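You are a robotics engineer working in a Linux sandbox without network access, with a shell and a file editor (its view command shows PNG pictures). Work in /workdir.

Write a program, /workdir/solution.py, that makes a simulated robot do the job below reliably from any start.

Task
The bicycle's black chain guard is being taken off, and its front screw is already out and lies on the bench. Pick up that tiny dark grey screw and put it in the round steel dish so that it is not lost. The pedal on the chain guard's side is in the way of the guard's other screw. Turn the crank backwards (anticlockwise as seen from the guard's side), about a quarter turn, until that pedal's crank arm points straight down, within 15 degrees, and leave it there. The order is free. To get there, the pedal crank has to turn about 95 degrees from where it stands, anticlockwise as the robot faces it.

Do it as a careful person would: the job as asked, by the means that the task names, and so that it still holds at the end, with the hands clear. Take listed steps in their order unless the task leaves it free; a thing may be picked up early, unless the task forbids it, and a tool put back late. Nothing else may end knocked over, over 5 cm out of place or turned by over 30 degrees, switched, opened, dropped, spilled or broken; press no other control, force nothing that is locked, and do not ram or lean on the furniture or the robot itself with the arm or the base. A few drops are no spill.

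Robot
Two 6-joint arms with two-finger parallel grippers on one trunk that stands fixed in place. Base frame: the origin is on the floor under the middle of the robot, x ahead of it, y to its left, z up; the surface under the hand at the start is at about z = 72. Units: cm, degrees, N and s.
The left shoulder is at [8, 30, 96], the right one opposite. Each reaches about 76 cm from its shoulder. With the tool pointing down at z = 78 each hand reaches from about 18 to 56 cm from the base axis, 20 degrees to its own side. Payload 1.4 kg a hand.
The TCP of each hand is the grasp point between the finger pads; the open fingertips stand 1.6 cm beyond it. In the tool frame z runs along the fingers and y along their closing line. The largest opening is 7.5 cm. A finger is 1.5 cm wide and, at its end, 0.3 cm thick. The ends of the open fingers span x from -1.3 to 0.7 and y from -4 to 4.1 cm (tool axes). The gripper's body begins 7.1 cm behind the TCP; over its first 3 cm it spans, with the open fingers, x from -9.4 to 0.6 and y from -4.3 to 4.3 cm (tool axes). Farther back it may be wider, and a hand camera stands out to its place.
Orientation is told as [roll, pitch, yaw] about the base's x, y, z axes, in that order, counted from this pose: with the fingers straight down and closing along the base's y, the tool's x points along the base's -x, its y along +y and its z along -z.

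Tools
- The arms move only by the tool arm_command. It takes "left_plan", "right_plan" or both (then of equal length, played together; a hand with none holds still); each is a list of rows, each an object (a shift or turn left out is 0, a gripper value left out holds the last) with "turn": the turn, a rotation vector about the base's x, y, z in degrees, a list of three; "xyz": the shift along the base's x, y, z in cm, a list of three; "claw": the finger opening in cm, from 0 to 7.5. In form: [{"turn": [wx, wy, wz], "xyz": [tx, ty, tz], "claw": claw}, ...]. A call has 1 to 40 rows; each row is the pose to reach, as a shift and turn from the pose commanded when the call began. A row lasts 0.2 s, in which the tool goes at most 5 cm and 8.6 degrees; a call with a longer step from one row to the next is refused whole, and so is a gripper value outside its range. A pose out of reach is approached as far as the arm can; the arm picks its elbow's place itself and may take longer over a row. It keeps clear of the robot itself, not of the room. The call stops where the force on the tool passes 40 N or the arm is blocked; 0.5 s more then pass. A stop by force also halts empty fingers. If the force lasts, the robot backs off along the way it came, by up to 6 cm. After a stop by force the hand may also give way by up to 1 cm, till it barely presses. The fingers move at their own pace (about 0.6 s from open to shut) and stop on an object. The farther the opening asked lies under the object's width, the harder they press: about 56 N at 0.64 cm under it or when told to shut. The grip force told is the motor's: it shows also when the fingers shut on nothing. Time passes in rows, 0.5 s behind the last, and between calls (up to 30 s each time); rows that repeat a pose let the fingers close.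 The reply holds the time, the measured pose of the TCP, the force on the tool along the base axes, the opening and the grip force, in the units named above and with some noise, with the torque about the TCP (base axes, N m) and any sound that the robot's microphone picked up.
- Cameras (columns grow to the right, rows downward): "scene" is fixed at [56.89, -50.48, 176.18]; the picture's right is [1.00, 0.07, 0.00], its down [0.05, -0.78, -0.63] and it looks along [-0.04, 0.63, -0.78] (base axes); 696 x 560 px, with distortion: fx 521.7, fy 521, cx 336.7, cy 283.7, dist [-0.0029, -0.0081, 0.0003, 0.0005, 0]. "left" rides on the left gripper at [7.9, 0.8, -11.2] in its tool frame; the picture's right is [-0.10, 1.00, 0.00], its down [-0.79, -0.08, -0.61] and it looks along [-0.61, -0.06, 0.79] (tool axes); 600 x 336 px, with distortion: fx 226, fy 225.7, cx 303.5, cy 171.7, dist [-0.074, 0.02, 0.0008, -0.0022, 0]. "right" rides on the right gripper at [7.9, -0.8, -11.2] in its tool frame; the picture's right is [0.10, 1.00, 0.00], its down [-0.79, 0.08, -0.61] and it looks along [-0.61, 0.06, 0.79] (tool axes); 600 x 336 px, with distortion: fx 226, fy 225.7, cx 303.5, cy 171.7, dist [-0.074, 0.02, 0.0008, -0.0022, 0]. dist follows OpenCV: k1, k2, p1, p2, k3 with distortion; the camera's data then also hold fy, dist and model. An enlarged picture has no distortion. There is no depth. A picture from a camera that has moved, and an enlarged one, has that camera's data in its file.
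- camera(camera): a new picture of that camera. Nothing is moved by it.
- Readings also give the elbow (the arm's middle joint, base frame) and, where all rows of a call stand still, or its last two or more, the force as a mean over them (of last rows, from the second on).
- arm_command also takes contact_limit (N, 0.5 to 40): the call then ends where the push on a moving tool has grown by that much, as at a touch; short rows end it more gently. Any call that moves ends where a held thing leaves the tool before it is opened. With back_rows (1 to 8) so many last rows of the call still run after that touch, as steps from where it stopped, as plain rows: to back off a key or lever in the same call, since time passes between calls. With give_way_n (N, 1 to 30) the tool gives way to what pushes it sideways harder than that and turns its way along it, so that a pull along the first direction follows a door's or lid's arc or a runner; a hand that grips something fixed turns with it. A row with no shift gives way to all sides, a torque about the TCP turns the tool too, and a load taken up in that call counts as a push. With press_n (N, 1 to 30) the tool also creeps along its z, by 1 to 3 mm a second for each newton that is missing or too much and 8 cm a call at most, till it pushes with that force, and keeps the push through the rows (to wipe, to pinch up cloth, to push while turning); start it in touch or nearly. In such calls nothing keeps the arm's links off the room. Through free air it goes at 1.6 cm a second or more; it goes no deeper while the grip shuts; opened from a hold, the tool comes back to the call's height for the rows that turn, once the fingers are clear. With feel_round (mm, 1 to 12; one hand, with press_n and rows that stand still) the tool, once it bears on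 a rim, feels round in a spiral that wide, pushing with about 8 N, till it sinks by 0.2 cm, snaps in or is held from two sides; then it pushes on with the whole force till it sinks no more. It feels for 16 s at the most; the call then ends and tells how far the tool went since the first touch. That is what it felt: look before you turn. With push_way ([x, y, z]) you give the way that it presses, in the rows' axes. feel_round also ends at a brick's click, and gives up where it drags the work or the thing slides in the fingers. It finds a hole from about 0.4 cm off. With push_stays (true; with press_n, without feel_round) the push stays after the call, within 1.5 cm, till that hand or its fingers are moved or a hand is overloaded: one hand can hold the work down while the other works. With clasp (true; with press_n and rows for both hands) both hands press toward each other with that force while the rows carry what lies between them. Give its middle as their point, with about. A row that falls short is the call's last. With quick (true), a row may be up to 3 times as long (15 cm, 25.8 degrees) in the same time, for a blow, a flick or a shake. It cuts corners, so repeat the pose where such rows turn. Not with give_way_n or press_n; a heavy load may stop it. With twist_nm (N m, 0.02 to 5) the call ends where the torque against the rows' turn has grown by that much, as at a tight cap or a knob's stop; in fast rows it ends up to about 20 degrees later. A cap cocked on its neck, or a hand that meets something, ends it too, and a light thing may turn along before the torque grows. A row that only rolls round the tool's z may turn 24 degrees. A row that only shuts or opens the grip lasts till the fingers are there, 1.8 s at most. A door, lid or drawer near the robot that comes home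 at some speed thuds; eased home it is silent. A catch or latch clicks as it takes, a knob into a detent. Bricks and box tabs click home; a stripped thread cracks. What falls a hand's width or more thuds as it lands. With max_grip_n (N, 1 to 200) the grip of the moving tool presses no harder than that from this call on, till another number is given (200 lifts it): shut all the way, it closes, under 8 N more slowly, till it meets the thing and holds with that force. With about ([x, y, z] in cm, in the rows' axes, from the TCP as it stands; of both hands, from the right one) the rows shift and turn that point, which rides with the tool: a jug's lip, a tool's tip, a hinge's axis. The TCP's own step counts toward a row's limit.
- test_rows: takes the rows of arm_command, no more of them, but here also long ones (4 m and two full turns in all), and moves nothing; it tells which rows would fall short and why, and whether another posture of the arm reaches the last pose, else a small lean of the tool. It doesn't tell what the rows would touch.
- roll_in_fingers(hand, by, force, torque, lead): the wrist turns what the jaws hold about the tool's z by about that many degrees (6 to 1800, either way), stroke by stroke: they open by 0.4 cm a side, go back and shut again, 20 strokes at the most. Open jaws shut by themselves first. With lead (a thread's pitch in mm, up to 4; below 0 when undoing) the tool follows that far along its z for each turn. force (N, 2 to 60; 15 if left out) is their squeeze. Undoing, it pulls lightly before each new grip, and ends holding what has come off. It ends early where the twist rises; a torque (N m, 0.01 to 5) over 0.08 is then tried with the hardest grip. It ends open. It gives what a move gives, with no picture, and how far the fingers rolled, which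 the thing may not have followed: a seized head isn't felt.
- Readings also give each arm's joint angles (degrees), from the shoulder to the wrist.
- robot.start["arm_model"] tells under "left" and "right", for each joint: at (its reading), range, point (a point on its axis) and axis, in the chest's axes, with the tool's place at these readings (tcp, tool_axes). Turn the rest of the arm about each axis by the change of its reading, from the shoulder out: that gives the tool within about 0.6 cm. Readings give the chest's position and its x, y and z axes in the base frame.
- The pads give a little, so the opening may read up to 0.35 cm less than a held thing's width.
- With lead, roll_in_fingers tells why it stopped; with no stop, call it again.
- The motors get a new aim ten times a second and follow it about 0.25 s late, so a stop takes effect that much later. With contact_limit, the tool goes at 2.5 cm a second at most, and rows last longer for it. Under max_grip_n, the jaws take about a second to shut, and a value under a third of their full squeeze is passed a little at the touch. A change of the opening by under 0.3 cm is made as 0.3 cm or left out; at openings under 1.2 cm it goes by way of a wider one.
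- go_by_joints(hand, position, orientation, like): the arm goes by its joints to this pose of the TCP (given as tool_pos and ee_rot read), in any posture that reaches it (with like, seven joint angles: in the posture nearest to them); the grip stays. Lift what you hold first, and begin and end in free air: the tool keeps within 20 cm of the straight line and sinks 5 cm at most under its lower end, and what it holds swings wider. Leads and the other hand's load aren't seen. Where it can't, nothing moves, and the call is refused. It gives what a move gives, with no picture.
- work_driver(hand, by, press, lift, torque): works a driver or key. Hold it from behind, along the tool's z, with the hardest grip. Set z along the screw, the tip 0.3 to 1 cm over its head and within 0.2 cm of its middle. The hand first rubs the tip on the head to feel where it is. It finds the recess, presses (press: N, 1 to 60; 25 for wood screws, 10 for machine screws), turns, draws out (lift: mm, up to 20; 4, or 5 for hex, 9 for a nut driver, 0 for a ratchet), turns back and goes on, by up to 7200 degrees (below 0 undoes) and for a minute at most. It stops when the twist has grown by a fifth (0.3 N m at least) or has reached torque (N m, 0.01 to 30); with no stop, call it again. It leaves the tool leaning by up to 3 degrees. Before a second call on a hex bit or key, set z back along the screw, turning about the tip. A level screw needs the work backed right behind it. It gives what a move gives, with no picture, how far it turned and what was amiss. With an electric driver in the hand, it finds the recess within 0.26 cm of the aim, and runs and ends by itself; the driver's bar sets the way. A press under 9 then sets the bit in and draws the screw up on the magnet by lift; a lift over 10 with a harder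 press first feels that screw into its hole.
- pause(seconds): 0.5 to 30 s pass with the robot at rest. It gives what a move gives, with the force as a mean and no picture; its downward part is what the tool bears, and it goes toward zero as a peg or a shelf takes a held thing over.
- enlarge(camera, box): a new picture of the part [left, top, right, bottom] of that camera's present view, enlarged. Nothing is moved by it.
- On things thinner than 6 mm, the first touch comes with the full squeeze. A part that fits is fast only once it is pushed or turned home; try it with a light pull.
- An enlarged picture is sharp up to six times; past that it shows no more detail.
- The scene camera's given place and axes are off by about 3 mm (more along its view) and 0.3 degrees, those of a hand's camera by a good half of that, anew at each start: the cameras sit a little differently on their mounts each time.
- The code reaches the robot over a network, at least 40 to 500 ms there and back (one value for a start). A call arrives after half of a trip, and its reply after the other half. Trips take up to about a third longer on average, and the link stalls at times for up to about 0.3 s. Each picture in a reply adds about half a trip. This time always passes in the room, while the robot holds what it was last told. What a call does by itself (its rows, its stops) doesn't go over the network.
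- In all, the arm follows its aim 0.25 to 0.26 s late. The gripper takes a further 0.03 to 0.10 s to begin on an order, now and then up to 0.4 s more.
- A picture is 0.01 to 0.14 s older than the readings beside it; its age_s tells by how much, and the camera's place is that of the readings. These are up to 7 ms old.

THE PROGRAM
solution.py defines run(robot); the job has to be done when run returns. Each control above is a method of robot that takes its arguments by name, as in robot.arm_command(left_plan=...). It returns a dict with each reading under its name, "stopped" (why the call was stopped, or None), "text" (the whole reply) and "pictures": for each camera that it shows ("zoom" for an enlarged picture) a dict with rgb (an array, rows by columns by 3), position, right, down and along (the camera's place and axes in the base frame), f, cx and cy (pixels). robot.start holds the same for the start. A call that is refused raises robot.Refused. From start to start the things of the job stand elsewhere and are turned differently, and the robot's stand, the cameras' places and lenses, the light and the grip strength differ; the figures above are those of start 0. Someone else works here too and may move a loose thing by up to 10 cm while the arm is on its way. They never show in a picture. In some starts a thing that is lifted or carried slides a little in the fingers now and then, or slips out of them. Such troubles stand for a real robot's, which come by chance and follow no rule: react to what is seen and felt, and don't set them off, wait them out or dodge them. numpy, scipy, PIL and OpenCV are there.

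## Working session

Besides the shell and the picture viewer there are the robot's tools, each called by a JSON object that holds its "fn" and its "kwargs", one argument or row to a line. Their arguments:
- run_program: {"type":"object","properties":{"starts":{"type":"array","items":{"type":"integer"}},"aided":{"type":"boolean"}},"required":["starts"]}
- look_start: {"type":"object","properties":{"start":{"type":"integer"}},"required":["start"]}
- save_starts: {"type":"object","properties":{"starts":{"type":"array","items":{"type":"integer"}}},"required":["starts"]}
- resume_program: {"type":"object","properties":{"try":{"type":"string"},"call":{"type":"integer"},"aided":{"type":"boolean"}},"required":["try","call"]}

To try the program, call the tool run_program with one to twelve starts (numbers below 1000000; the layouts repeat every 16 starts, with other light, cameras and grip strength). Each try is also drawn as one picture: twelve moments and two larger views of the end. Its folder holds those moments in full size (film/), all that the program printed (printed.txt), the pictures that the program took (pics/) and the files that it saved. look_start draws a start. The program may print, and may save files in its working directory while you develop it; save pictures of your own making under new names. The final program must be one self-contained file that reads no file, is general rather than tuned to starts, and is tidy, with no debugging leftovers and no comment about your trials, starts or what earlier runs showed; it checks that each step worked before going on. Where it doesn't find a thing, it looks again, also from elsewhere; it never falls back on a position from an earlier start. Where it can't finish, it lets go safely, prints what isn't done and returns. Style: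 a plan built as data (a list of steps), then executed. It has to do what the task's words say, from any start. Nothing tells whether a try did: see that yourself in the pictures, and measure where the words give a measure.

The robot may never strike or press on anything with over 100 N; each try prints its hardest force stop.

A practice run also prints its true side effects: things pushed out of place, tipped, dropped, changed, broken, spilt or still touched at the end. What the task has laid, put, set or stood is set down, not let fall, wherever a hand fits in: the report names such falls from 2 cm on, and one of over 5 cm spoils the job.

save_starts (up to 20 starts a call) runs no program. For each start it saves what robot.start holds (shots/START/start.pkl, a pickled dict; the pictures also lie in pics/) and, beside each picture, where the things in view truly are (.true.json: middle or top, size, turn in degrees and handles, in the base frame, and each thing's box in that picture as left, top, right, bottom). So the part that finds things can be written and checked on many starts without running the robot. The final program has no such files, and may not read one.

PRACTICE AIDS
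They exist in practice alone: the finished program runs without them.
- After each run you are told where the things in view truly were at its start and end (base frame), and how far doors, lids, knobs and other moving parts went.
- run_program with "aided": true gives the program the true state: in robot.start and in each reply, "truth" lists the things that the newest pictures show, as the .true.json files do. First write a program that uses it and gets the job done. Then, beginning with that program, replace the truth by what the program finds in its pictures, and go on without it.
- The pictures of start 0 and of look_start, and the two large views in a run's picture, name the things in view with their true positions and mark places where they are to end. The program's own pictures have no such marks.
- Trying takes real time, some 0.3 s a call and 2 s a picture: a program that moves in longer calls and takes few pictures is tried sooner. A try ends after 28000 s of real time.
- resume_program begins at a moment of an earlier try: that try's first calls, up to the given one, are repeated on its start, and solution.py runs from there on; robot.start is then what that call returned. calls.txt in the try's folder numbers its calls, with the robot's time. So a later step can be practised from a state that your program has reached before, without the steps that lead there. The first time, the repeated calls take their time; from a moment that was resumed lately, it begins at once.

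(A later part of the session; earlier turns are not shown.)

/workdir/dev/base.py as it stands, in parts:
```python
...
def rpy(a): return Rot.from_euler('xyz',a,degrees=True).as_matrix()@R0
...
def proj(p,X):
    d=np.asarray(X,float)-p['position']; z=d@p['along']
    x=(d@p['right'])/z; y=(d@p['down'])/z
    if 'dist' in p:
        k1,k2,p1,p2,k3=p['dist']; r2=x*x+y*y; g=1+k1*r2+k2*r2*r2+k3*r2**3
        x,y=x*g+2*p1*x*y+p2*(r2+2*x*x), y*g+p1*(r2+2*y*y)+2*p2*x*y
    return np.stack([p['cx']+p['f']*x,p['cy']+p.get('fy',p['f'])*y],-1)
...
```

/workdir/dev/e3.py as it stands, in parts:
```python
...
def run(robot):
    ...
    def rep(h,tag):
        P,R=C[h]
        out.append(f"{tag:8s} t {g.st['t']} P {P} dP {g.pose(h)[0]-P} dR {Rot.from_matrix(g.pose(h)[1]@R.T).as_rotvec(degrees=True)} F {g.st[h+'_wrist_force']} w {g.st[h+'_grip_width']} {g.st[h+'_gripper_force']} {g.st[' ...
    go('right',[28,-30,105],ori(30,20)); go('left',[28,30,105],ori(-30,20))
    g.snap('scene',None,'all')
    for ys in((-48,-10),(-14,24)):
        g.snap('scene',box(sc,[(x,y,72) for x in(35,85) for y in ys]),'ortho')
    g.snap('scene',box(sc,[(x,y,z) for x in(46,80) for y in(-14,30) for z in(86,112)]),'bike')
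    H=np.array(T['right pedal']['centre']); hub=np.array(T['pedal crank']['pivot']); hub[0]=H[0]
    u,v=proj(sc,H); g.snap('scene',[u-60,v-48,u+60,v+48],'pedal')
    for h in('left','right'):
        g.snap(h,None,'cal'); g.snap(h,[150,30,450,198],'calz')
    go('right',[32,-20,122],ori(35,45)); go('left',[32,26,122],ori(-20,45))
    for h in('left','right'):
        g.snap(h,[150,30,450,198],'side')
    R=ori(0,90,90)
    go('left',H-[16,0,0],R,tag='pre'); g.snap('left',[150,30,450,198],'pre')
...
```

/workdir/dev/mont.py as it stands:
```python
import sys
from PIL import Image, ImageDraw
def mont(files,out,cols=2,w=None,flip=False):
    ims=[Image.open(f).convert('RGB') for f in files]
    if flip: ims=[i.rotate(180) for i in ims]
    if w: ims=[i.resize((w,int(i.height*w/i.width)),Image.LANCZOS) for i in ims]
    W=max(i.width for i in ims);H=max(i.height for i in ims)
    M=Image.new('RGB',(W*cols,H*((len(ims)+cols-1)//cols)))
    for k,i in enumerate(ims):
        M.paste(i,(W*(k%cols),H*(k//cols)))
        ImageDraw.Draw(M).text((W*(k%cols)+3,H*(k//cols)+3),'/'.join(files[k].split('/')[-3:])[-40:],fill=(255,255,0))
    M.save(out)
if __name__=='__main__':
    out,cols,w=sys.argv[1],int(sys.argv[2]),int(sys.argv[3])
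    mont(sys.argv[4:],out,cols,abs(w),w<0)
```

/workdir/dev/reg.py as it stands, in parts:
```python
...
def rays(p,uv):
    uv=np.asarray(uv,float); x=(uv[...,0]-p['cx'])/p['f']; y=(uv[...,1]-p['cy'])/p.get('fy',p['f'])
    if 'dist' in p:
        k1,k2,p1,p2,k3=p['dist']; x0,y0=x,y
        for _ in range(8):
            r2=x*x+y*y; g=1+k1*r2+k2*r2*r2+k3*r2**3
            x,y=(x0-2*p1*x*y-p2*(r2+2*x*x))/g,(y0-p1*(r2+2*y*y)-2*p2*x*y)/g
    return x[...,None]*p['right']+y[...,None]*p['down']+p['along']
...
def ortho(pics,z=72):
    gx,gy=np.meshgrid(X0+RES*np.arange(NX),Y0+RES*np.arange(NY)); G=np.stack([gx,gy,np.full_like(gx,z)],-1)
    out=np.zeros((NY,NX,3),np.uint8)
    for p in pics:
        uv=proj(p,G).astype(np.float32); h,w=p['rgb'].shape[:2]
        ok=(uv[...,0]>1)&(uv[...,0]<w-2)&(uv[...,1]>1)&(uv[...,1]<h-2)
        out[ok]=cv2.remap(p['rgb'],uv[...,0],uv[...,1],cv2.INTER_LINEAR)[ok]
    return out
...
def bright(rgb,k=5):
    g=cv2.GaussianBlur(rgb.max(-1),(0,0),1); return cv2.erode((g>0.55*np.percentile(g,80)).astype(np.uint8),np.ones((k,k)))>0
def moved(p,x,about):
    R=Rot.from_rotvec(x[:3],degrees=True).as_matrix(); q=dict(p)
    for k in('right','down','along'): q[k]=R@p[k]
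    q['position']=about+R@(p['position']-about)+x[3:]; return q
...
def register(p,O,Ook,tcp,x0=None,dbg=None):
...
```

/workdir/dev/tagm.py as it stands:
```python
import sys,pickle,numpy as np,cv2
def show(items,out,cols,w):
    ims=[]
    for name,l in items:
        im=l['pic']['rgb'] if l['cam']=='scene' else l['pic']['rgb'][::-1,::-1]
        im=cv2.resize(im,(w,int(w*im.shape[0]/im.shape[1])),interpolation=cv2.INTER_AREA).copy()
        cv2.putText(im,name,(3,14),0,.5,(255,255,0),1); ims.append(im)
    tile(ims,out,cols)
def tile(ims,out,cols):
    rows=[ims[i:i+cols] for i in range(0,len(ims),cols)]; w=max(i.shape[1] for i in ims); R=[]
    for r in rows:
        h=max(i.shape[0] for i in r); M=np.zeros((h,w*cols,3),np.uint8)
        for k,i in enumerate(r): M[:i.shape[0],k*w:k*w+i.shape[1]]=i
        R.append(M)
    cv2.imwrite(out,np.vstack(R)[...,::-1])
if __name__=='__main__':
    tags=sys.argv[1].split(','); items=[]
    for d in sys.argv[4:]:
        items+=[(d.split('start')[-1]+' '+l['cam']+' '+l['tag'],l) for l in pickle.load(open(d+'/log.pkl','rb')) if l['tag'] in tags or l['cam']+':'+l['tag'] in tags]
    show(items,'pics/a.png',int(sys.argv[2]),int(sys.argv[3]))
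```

View /workdir/pics/a.png

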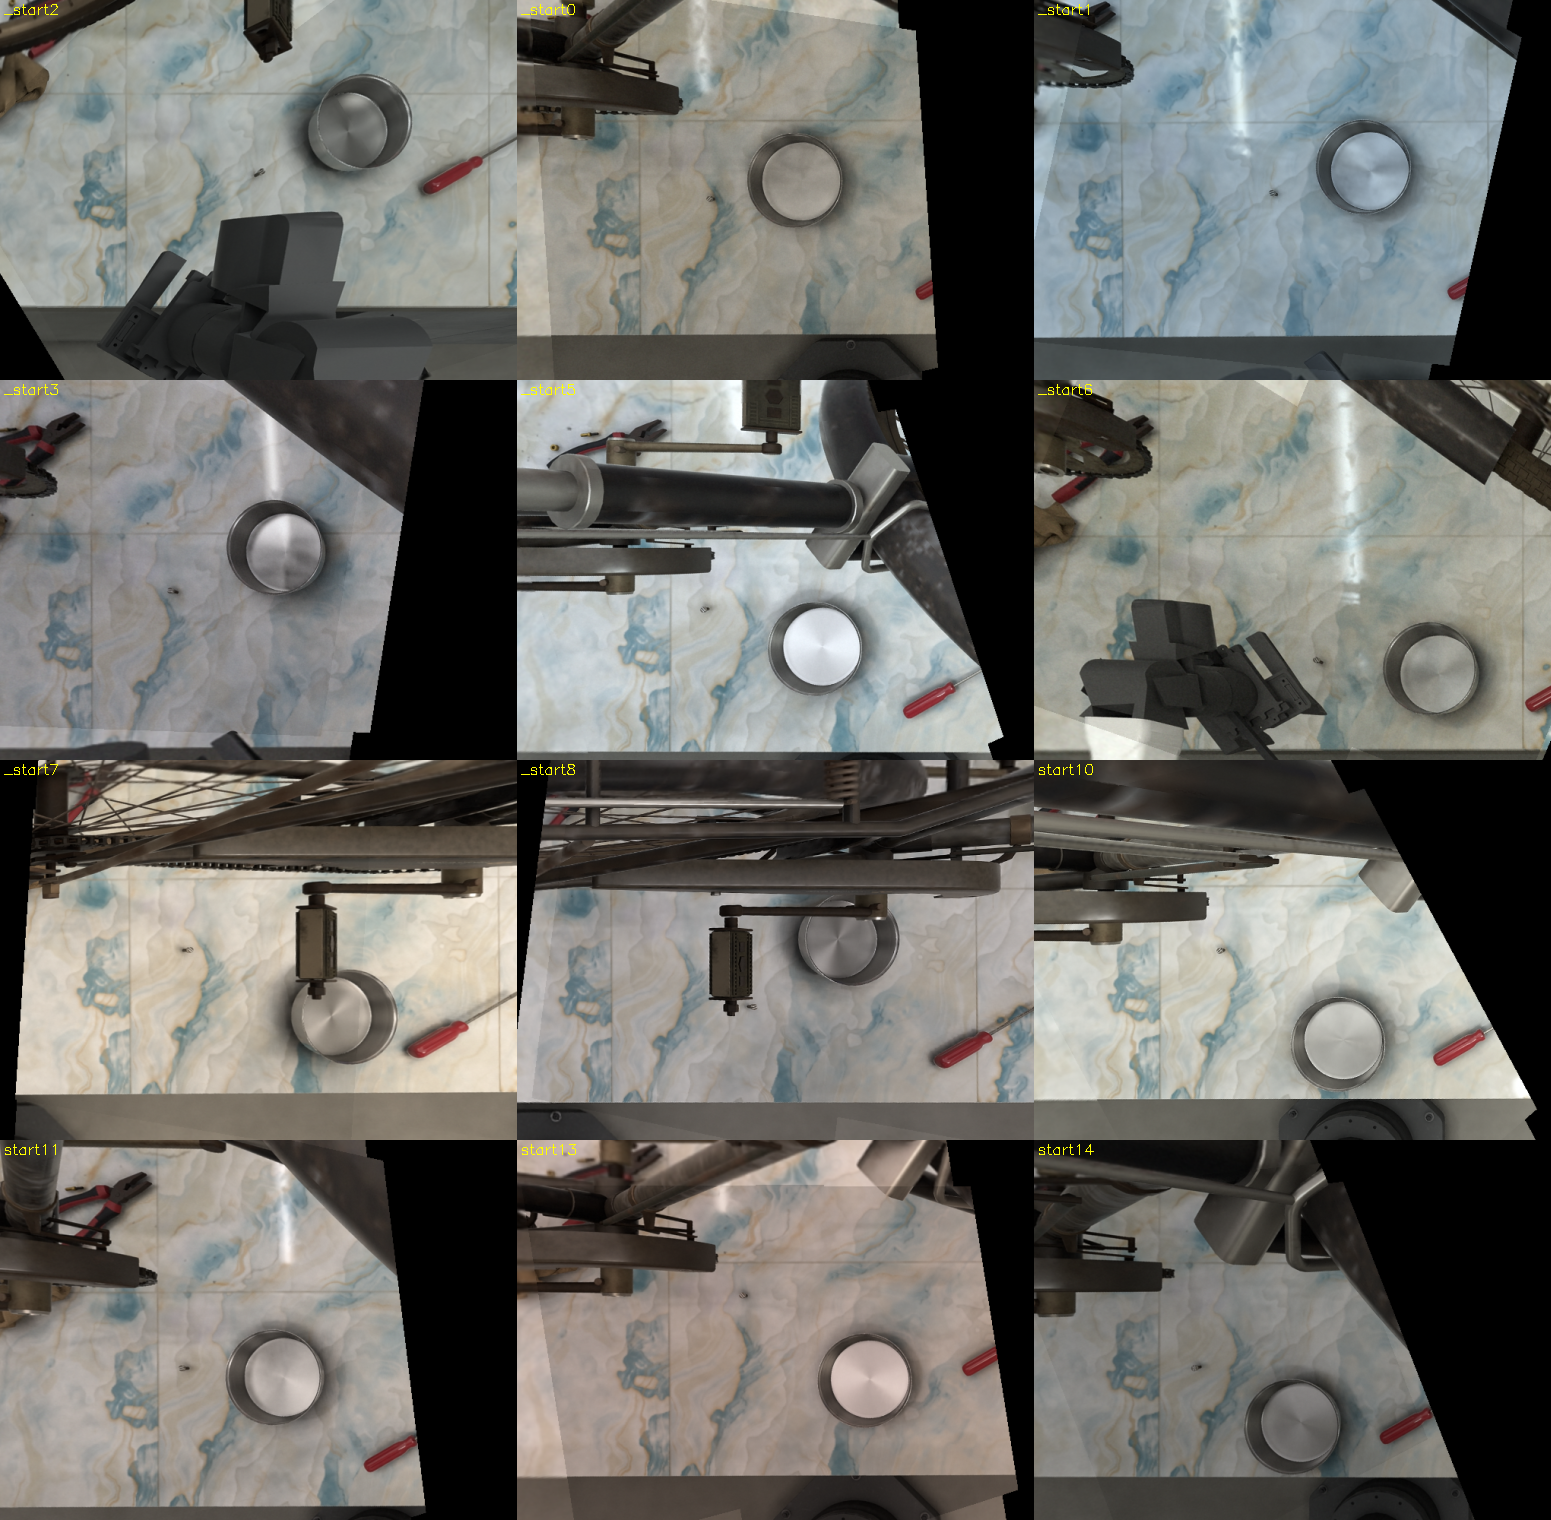

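```bash
cd /workdir
cat > dev/tips.py <<'EOF'
from reg import *
import glob
def tips(p,tcp,R,w):
    g=cv2.GaussianBlur(p['rgb'].astype(np.float32).mean(-1),(0,0),.7); out=[]
    for s in(-1,1):
        u,v=proj(p,tcp+R@[.6,s*(w/2+.15),1.6]); k=p['f']/15; r=int(.9*k)
        u0,v0=int(u)-r,int(v)-r; c=g[v0:v0+2*r,u0:u0+2*r]; c=cv2.resize(c,None,fx=4,fy=4,interpolation=cv2.INTER_CUBIC)
        lo,hi=np.percentile(c,4),np.percentile(c,65); m=(c<(lo+hi)/2).astype(np.uint8)
        n,lab,st,_=cv2.connectedComponentsWithStats(m); j=1+np.argmax(st[1:,4]); ys,xs=np.nonzero(lab==j)
        d=proj(p,tcp+R@[.6,s*(w/2+.15),2.6])-[u,v]; d/=np.linalg.norm(d); t=xs*d[0]+ys*d[1]; sel=t>t.max()-.12*k*4
        out.append([u0+(xs[sel].mean()+.5)/4-.5,v0+(ys[sel].mean()+.5)/4-.5,hi/lo])
    out=np.array(out); D=rays(p,out[:,:2])@R; c=R.T@(p['position']-tcp)
    t=np.linalg.lstsq(np.c_[-D[0],D[1]],[0,w+.3,0],rcond=None)[0]
    return c+(t[:,None]*D).mean(0),out[:,2]
if __name__=='__main__':
  A={'left':[],'right':[]}
  for d in sorted(glob.glob('runs/006*'))+['runs/005_start2']:
    log=pickle.load(open(d+'/log.pkl','rb')); s=d[-7:]
    for l in log:
        if l['tag']=='calz':
            h=l['cam']; p=l['pic']; R=rpy(l['st'][h+'_ee_rot']); tcp=np.array(l['st'][h+'_tool_pos'])
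            x,c=tips(p,tcp,R,l['st'][h+'_grip_width']); s+=f' {h} {x} {c}'; A[h].append(x)
    print(s)
  for h in A: print(h,np.median(A[h],0),np.std(A[h],0))
EOF
python3 dev/tips.py
```

```text
_start0 left [0.14 0.1  1.85] [5.71 5.17] right [0.79 0.08 1.31] [4.8  5.71]
_start1 left [0.49 0.09 1.67] [6.51 5.69] right [ 0.38 -0.06  1.62] [4.34 6.03]
start10 left [0.66 0.01 1.4 ] [5.35 5.07] right [0.29 0.03 1.53] [4.93 5.39]
start11 left [1.13 0.55 1.04] [3.64 4.47] right [ 0.28 -0.34  1.59] [4.93 5.35]
start13 left [1.24 0.37 0.59] [6.15 5.33] right [0.59 0.1  1.59] [5.42 5.89]
start14 left [ 1.46 -0.34  0.82] [4.81 5.25] right [0.43 0.15 1.5 ] [4.85 4.86]
start15 left [0.53 0.12 1.63] [6.37 5.82] right [ 1.4  -0.29  0.29] [3.94 5.43]
_start3 left [0.34 0.06 1.61] [6.17 4.89] right [0.35 0.15 1.73] [5.24 5.61]
_start5 left [1.07 0.24 0.94] [4.75 4.58] right [ 0.61 -0.07  1.39] [4.66 4.86]
_start6 left [ 0.5  -0.2   1.51] [6.4  4.97] right [ 0.55 -0.05  1.41] [4.84 5.35]
_start7 left [ 0.42 -0.19  1.67] [5.97 5.71] right [ 0.4  -0.02  1.38] [4.9  4.99]
_start8 left [0.9  0.2  1.23] [5.88 5.03] right [0.5  0.05 1.58] [5.06 5.43]
_start2 left [0.73 0.02 1.59] [6.3 5.9] right [ 0.38 -0.06  1.65] [3.72 5.53]
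left [0.66 0.09 1.51] [0.38 0.23 0.37]
right [ 0.43 -0.02  1.53] [0.28 0.14 0.35]
```

```bash
cd /workdir; cat > dev/crank.py <<'EOF'
from reg import *
import glob,sys,os
from tagm import tile
def rx(a):
    a=np.radians(a);c,s=np.cos(a),np.sin(a);o,z=np.ones_like(a),np.zeros_like(a)
    return np.stack([o,z,z,z,c,-s,z,s,c],-1).reshape(a.shape+(3,3))
def rz(a):
    a=np.radians(a);c,s=np.cos(a),np.sin(a);o,z=np.ones_like(a),np.zeros_like(a)
    return np.stack([c,-s,z,s,c,z,z,z,o],-1).reshape(a.shape+(3,3))
DIM=dict(L=4.1,W=3.5,T=1.25,off=0.,arm=6.6,armw=.8,armt=.5,ring=10.4,rr=10.,nut=5.2,nutl=.9,nutr=.7)
def darkness(p):
    g=p['rgb'].astype(np.float32).mean(-1); ref=np.percentile(g,85)
    return np.clip((.55-g/ref)/.2,0,1)
def outline(H,eye,d,DIM=DIM,n=4,whole=True):
    B=rz(H[:,3]); ins,outs,ws=[],[],[]; P=H[:,:3]; A=B@rx(H[:,4]); hub=P-17.9*A[:,:,1]; S=B@rx(H[:,5]); x=B[:,:,0]
    boxes=[(P+DIM['off']*x,S,[DIM['L'],DIM['W'],DIM['T']],1)]
    if whole: boxes+=[(P-DIM['nut']*x,S,[DIM['nutl'],DIM['nutr'],DIM['nutr']],.5),((P+hub)/2+DIM['arm']*x,A,[DIM['armt'],8,DIM['armw']],.4)]
    for c,M,h,wt in boxes:
        l=np.einsum('nij,ni->nj',M,eye-c); u=l/np.linalg.norm(l,axis=1,keepdims=True); h=np.array(h)
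        for k in range(3):
            i,j=(k+1)%3,(k+2)%3
            for si in(-1,1):
                for sj in(-1,1):
                    e=np.zeros(3);e[i]=si;e[j]=sj; q=np.tile(e*h,(n,1)); q[:,k]=h[k]*((np.arange(n)+.5)/n*2-1)
                    ins.append(c[:,None]+(q-e*np.minimum(d,h*.8))@M.transpose(0,2,1)); outs.append(c[:,None]+(q+e*d)@M.transpose(0,2,1))
                    w=((si*l[:,i]>h[i])!=(sj*l[:,j]>h[j]))*np.sqrt(1-u[:,k]**2)*2*h[k]/n*wt; ws.append(np.repeat(w[:,None],n,1))
    if whole:
        a=np.radians(np.linspace(-170,-40,6*n)); e=np.stack([0*a,np.cos(a),np.sin(a)],-1)@B.transpose(0,2,1); c=hub+DIM['ring']*x
        ins.append(c[:,None]+(DIM['rr']-d)*e); outs.append(c[:,None]+(DIM['rr']+d)*e); v=eye-c; f=np.abs((v*x).sum(1))/np.linalg.norm(v,axis=1)
        ws.append(np.repeat(f[:,None],6*n,1)*23/(6*n)*.7)
    return np.concatenate(ins,1),np.concatenate(outs,1),np.concatenate(ws,1)
def samp(D,p,X):
    uv=np.rint(proj(p,X)).astype(int); h,w=D.shape; ok=(uv[...,0]>=0)&(uv[...,0]<w)&(uv[...,1]>=0)&(uv[...,1]<h)
    return D[uv[...,1].clip(0,h-1),uv[...,0].clip(0,w-1)],ok
def score(H,views,d,DIM=DIM,n=4,whole=True):
    out=[]
    for p,D in views:
        a,b,w=outline(H,p['position'],d,DIM,n,whole); (a,oa),(b,ob)=samp(D,p,a),samp(D,p,b)
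        out.append((w*(oa&ob)*(a-b-.5*(1-a))).sum(1))
    return np.array(out)
def blurred(pics,d,at): return [(p,cv2.GaussianBlur(darkness(p),(0,0),max(.6,.5*d*p['f']/np.linalg.norm(p['position']-at)))) for p in pics]
rng=np.random.default_rng(0)
def climb(h,pics,sig,ds=(.6,.3,.15),DIM=DIM):
    for d in ds:
        V=blurred(pics,d,h[:3])
        for it in range(5):
            H=h+rng.normal(size=(300,6))*sig*d/.6*.85**it; H[0]=h; s=score(H,V,d,DIM,6).sum(0); o=np.argsort(-s); h=H[o[:12]].mean(0)
    return h,score(h[None],V,d,DIM,6)[:,0]
def draw(p,h,DIM=DIM):
    a,b,w=outline(h[None],p['position'],0,DIM,10); im=p['rgb'].copy(); im=(255*(im/255.)**.7).astype(np.uint8)
    for u,v in proj(p,a[0][w[0]>0]): cv2.circle(im,(int(round(u)),int(round(v))),1,(0,255,0),-1)
    return im
def load(d):
    if os.path.exists(d+'/cal.pkl'): return pickle.load(open(d+'/cal.pkl','rb'))
    log=pickle.load(open(d+'/log.pkl','rb')); O=ortho([l['pic'] for l in log if l['tag']=='ortho']); Ook=bright(O,7); cal={}
    for l in log:
        h=l['cam']
        if h=='scene': continue
        tcp=np.array(l['st'][h+'_tool_pos']); R=rpy(l['st'][h+'_ee_rot'])
        if l['tag']=='cal':
            x,n,ni,e=register(l['pic'],O,Ook,tcp); cal[h]=(R.T@x[:3],x[3:]); print(d[-7:],h,R.T@x[:3],x[3:],n,ni)
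        l['raw']=l['pic']; l['pic']=moved(l['pic'],np.r_[R@cal[h][0],cal[h][1]],tcp)
    pickle.dump(log,open(d+'/cal.pkl','wb')); return log
DIRS=sorted(glob.glob('runs/006*'))+['runs/005_start2']
def truth(d):
    import json
    T={t['name']:t for t in json.load(open(f"shots/{d.split('start')[-1]}/pics/000_scene.true.json"))['things']}; return T
if __name__=='__main__':
    data=[]
    for d in DIRS:
        log=load(d); P=np.array(truth(d)['pedal crank']['handles'][0]); pics=[l['pic'] for l in log if l['tag'] in('pedal','bike','side')]
        h,s=climb(np.r_[P,-.5,4,36],pics,np.array([.4,.4,.4,2,2,5])); data.append([pics,h,P])
    for rnd in range(3):
        Vs=[blurred(pics,.15,h[:3]) for pics,h,P in data]
        for k in DIM:
            if k=='off': continue
            c=DIM[k]+np.linspace(-.4,.4,9); s=[sum(score(h[None],V,.15,{**DIM,k:v},8).sum()/ (1+0*v) for V,(pics,h,P) in zip(Vs,data)) for v in c]; DIM[k]=round(float(c[np.argmax(s)]),2)
        print(DIM)
        for r in data: r[1],s=climb(r[1],r[0],np.array([.4,.4,.4,2,2,5]),(.3,.15))
    for (pics,h,P),d in zip(data,DIRS): print(d[-7:],h[:3]-P,h[3:],score(h[None],blurred(pics,.15,h[:3]),.15)[:,0])
    tile([cv2.resize(draw(p,data[i][1]),None,fx=520/p['rgb'].shape[1],fy=520/p['rgb'].shape[1],interpolation=cv2.INTER_AREA) for i in (0,10,12) for p in data[i][0][1:]],'pics/a.png',3)
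EOF
time python3 dev/crank.py
```

```text
_start0 left [-2.03  0.56 -1.69] [-0.4   0.56  0.5 ] 68 68
_start0 right [-1.03  1.15 -0.54] [ 0.57  0.19 -0.43] 57 54
_start1 left [ 0.81 -0.45 -2.32] [-0.36  0.71  0.3 ] 97 97
_start1 right [ 0.16 -1.37 -3.21] [0.08 0.47 0.37] 96 89
start10 left [2.13 3.53 1.97] [-0.28 -0.45 -0.86] 51 51
start10 right [-4.38 -0.53  3.21] [-0.5   0.26 -0.16] 58 54
start11 left [ 0.52 -1.11  0.18] [-0.31 -0.67  0.22] 114 112
start11 right [ 1.36 -1.75  0.23] [-0.31 -0.63  0.36] 76 74
start13 left [-0.22 -3.43 -0.81] [-0.01 -0.01  0.46] 62 62
start13 right [-2.24 -2.74  1.39] [0.11 0.48 0.09] 86 84
start14 left [-1.58 -0.99 -2.07] [-0.31  0.21  0.37] 91 90
start14 right [ 1.66 -2.67  1.77] [-0.47 -0.44  0.29] 33 33
start15 left [ 1.44 -1.12  0.56] [ 0.48 -0.88 -0.01] 63 63
start15 right [ 1.09 -3.42  2.04] [-0.13 -0.4   0.14] 67 66
_start3 left [-0.32 -0.57  2.86] [-0.34  0.36  0.27] 131 131
_start3 right [ 1.26  3.62 -0.87] [-0.23 -0.29 -0.25] 67 64
_start5 left [0.06 0.21 4.8 ] [-0.5   0.09 -0.26] 57 56
_start5 right [-1.89 -2.35 -1.08] [-0.8   0.73  0.14] 62 55
_start6 left [-0.21 -2.16  1.91] [-0.29 -0.07  0.06] 65 65
_start6 right [-1.44  1.53  0.44] [-0.38  0.18 -0.37] 95 91
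_start7 left [ 0.7  -0.1   1.41] [ 0.12 -0.64  0.51] 67 64
_start7 right [0.8  0.07 2.35] [ 0.06 -1.66  0.31] 68 63
_start8 left [-4.91 -1.53  5.04] [-0.7  -0.03  0.65] 65 64
_start8 right [-1.3   2.91  3.47] [-1.3  -0.2  -0.37] 83 81
_start2 left [ 0.17 -0.77  0.  ] [ 0.28 -0.54 -0.04] 58 58
_start2 right [ 0.77 -1.31 -0.91] [-0.11 -0.18  0.17] 73 68
{'L': 4.1, 'W': 3.4, 'T': 1.25, 'off': 0.0, 'arm': 6.5, 'armw': 0.6, 'armt': 0.5, 'ring': 10.4, 'rr': 10.0, 'nut': 4.8, 'nutl': 0.8, 'nutr': 0.3}
{'L': 4.2, 'W': 3.4, 'T': 1.15, 'off': 0.0, 'arm': 6.4, 'armw': 0.6, 'armt': 0.5, 'ring': 10.4, 'rr': 10.0, 'nut': 4.8, 'nutl': 1.2, 'nutr': 0.4}
{'L': 4.2, 'W': 3.3, 'T': 1.15, 'off': 0.0, 'arm': 6.4, 'armw': 0.6, 'armt': 0.5, 'ring': 10.4, 'rr': 10.0, 'nut': 4.9, 'nutl': 1.2, 'nutr': 0.4}
_start0 [ 0.26  0.22 -0.25] [-0.61  4.14 39.52] [19.13 18.57 12.84 -5.83]
_start1 [-0.12  0.65  0.45] [-0.41  4.55 39.44] [14.29 12.66 19.17 14.31]
start10 [-0.16 -1.39  0.65] [-1.03  3.19 37.12] [ 19.61  15.01  11.63 -10.47]
start11 [ 0.21 -0.77  0.01] [ 0.09  4.26 37.46] [20.14 19.73 13.68  6.57]
start13 [-0.03  0.24  0.57] [-0.37  1.89 18.18] [17.27 13.86  2.44  5.98]
start14 [ 0.07  0.02 -0.31] [-0.65  4.72 40.9 ] [22.11 19.54 16.71  0.15]
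start15 [ 0.4  -1.14  0.15] [-0.2   3.74 47.12] [15.82 21.34  4.02  6.22]
_start3 [ 0.04  0.99 -0.42] [-2.    0.24 19.46] [23.81 23.49 12.02 -5.54]
_start5 [-0.36  0.25  0.23] [-0.8   1.2  38.78] [21.45 15.57  6.32  3.18]
_start6 [-0.31 -0.12 -0.35] [-0.    3.02 38.15] [18.76 17.16 15.77 -1.84]
_start7 [ 0.63 -0.73  0.11] [-0.59  2.12 36.38] [25.17 23.03 -2.21 10.02]
_start8 [-0.6   0.44  0.75] [-0.73  7.3  38.67] [30.59 28.38 -0.13 -5.45]
_start2 [ 0.01 -0.23 -0.12] [-0.36  4.33 38.34] [24.63 21.01 17.35 13.98]
real	0m47.246s
user	0m46.890s
sys	0m0.674s
```

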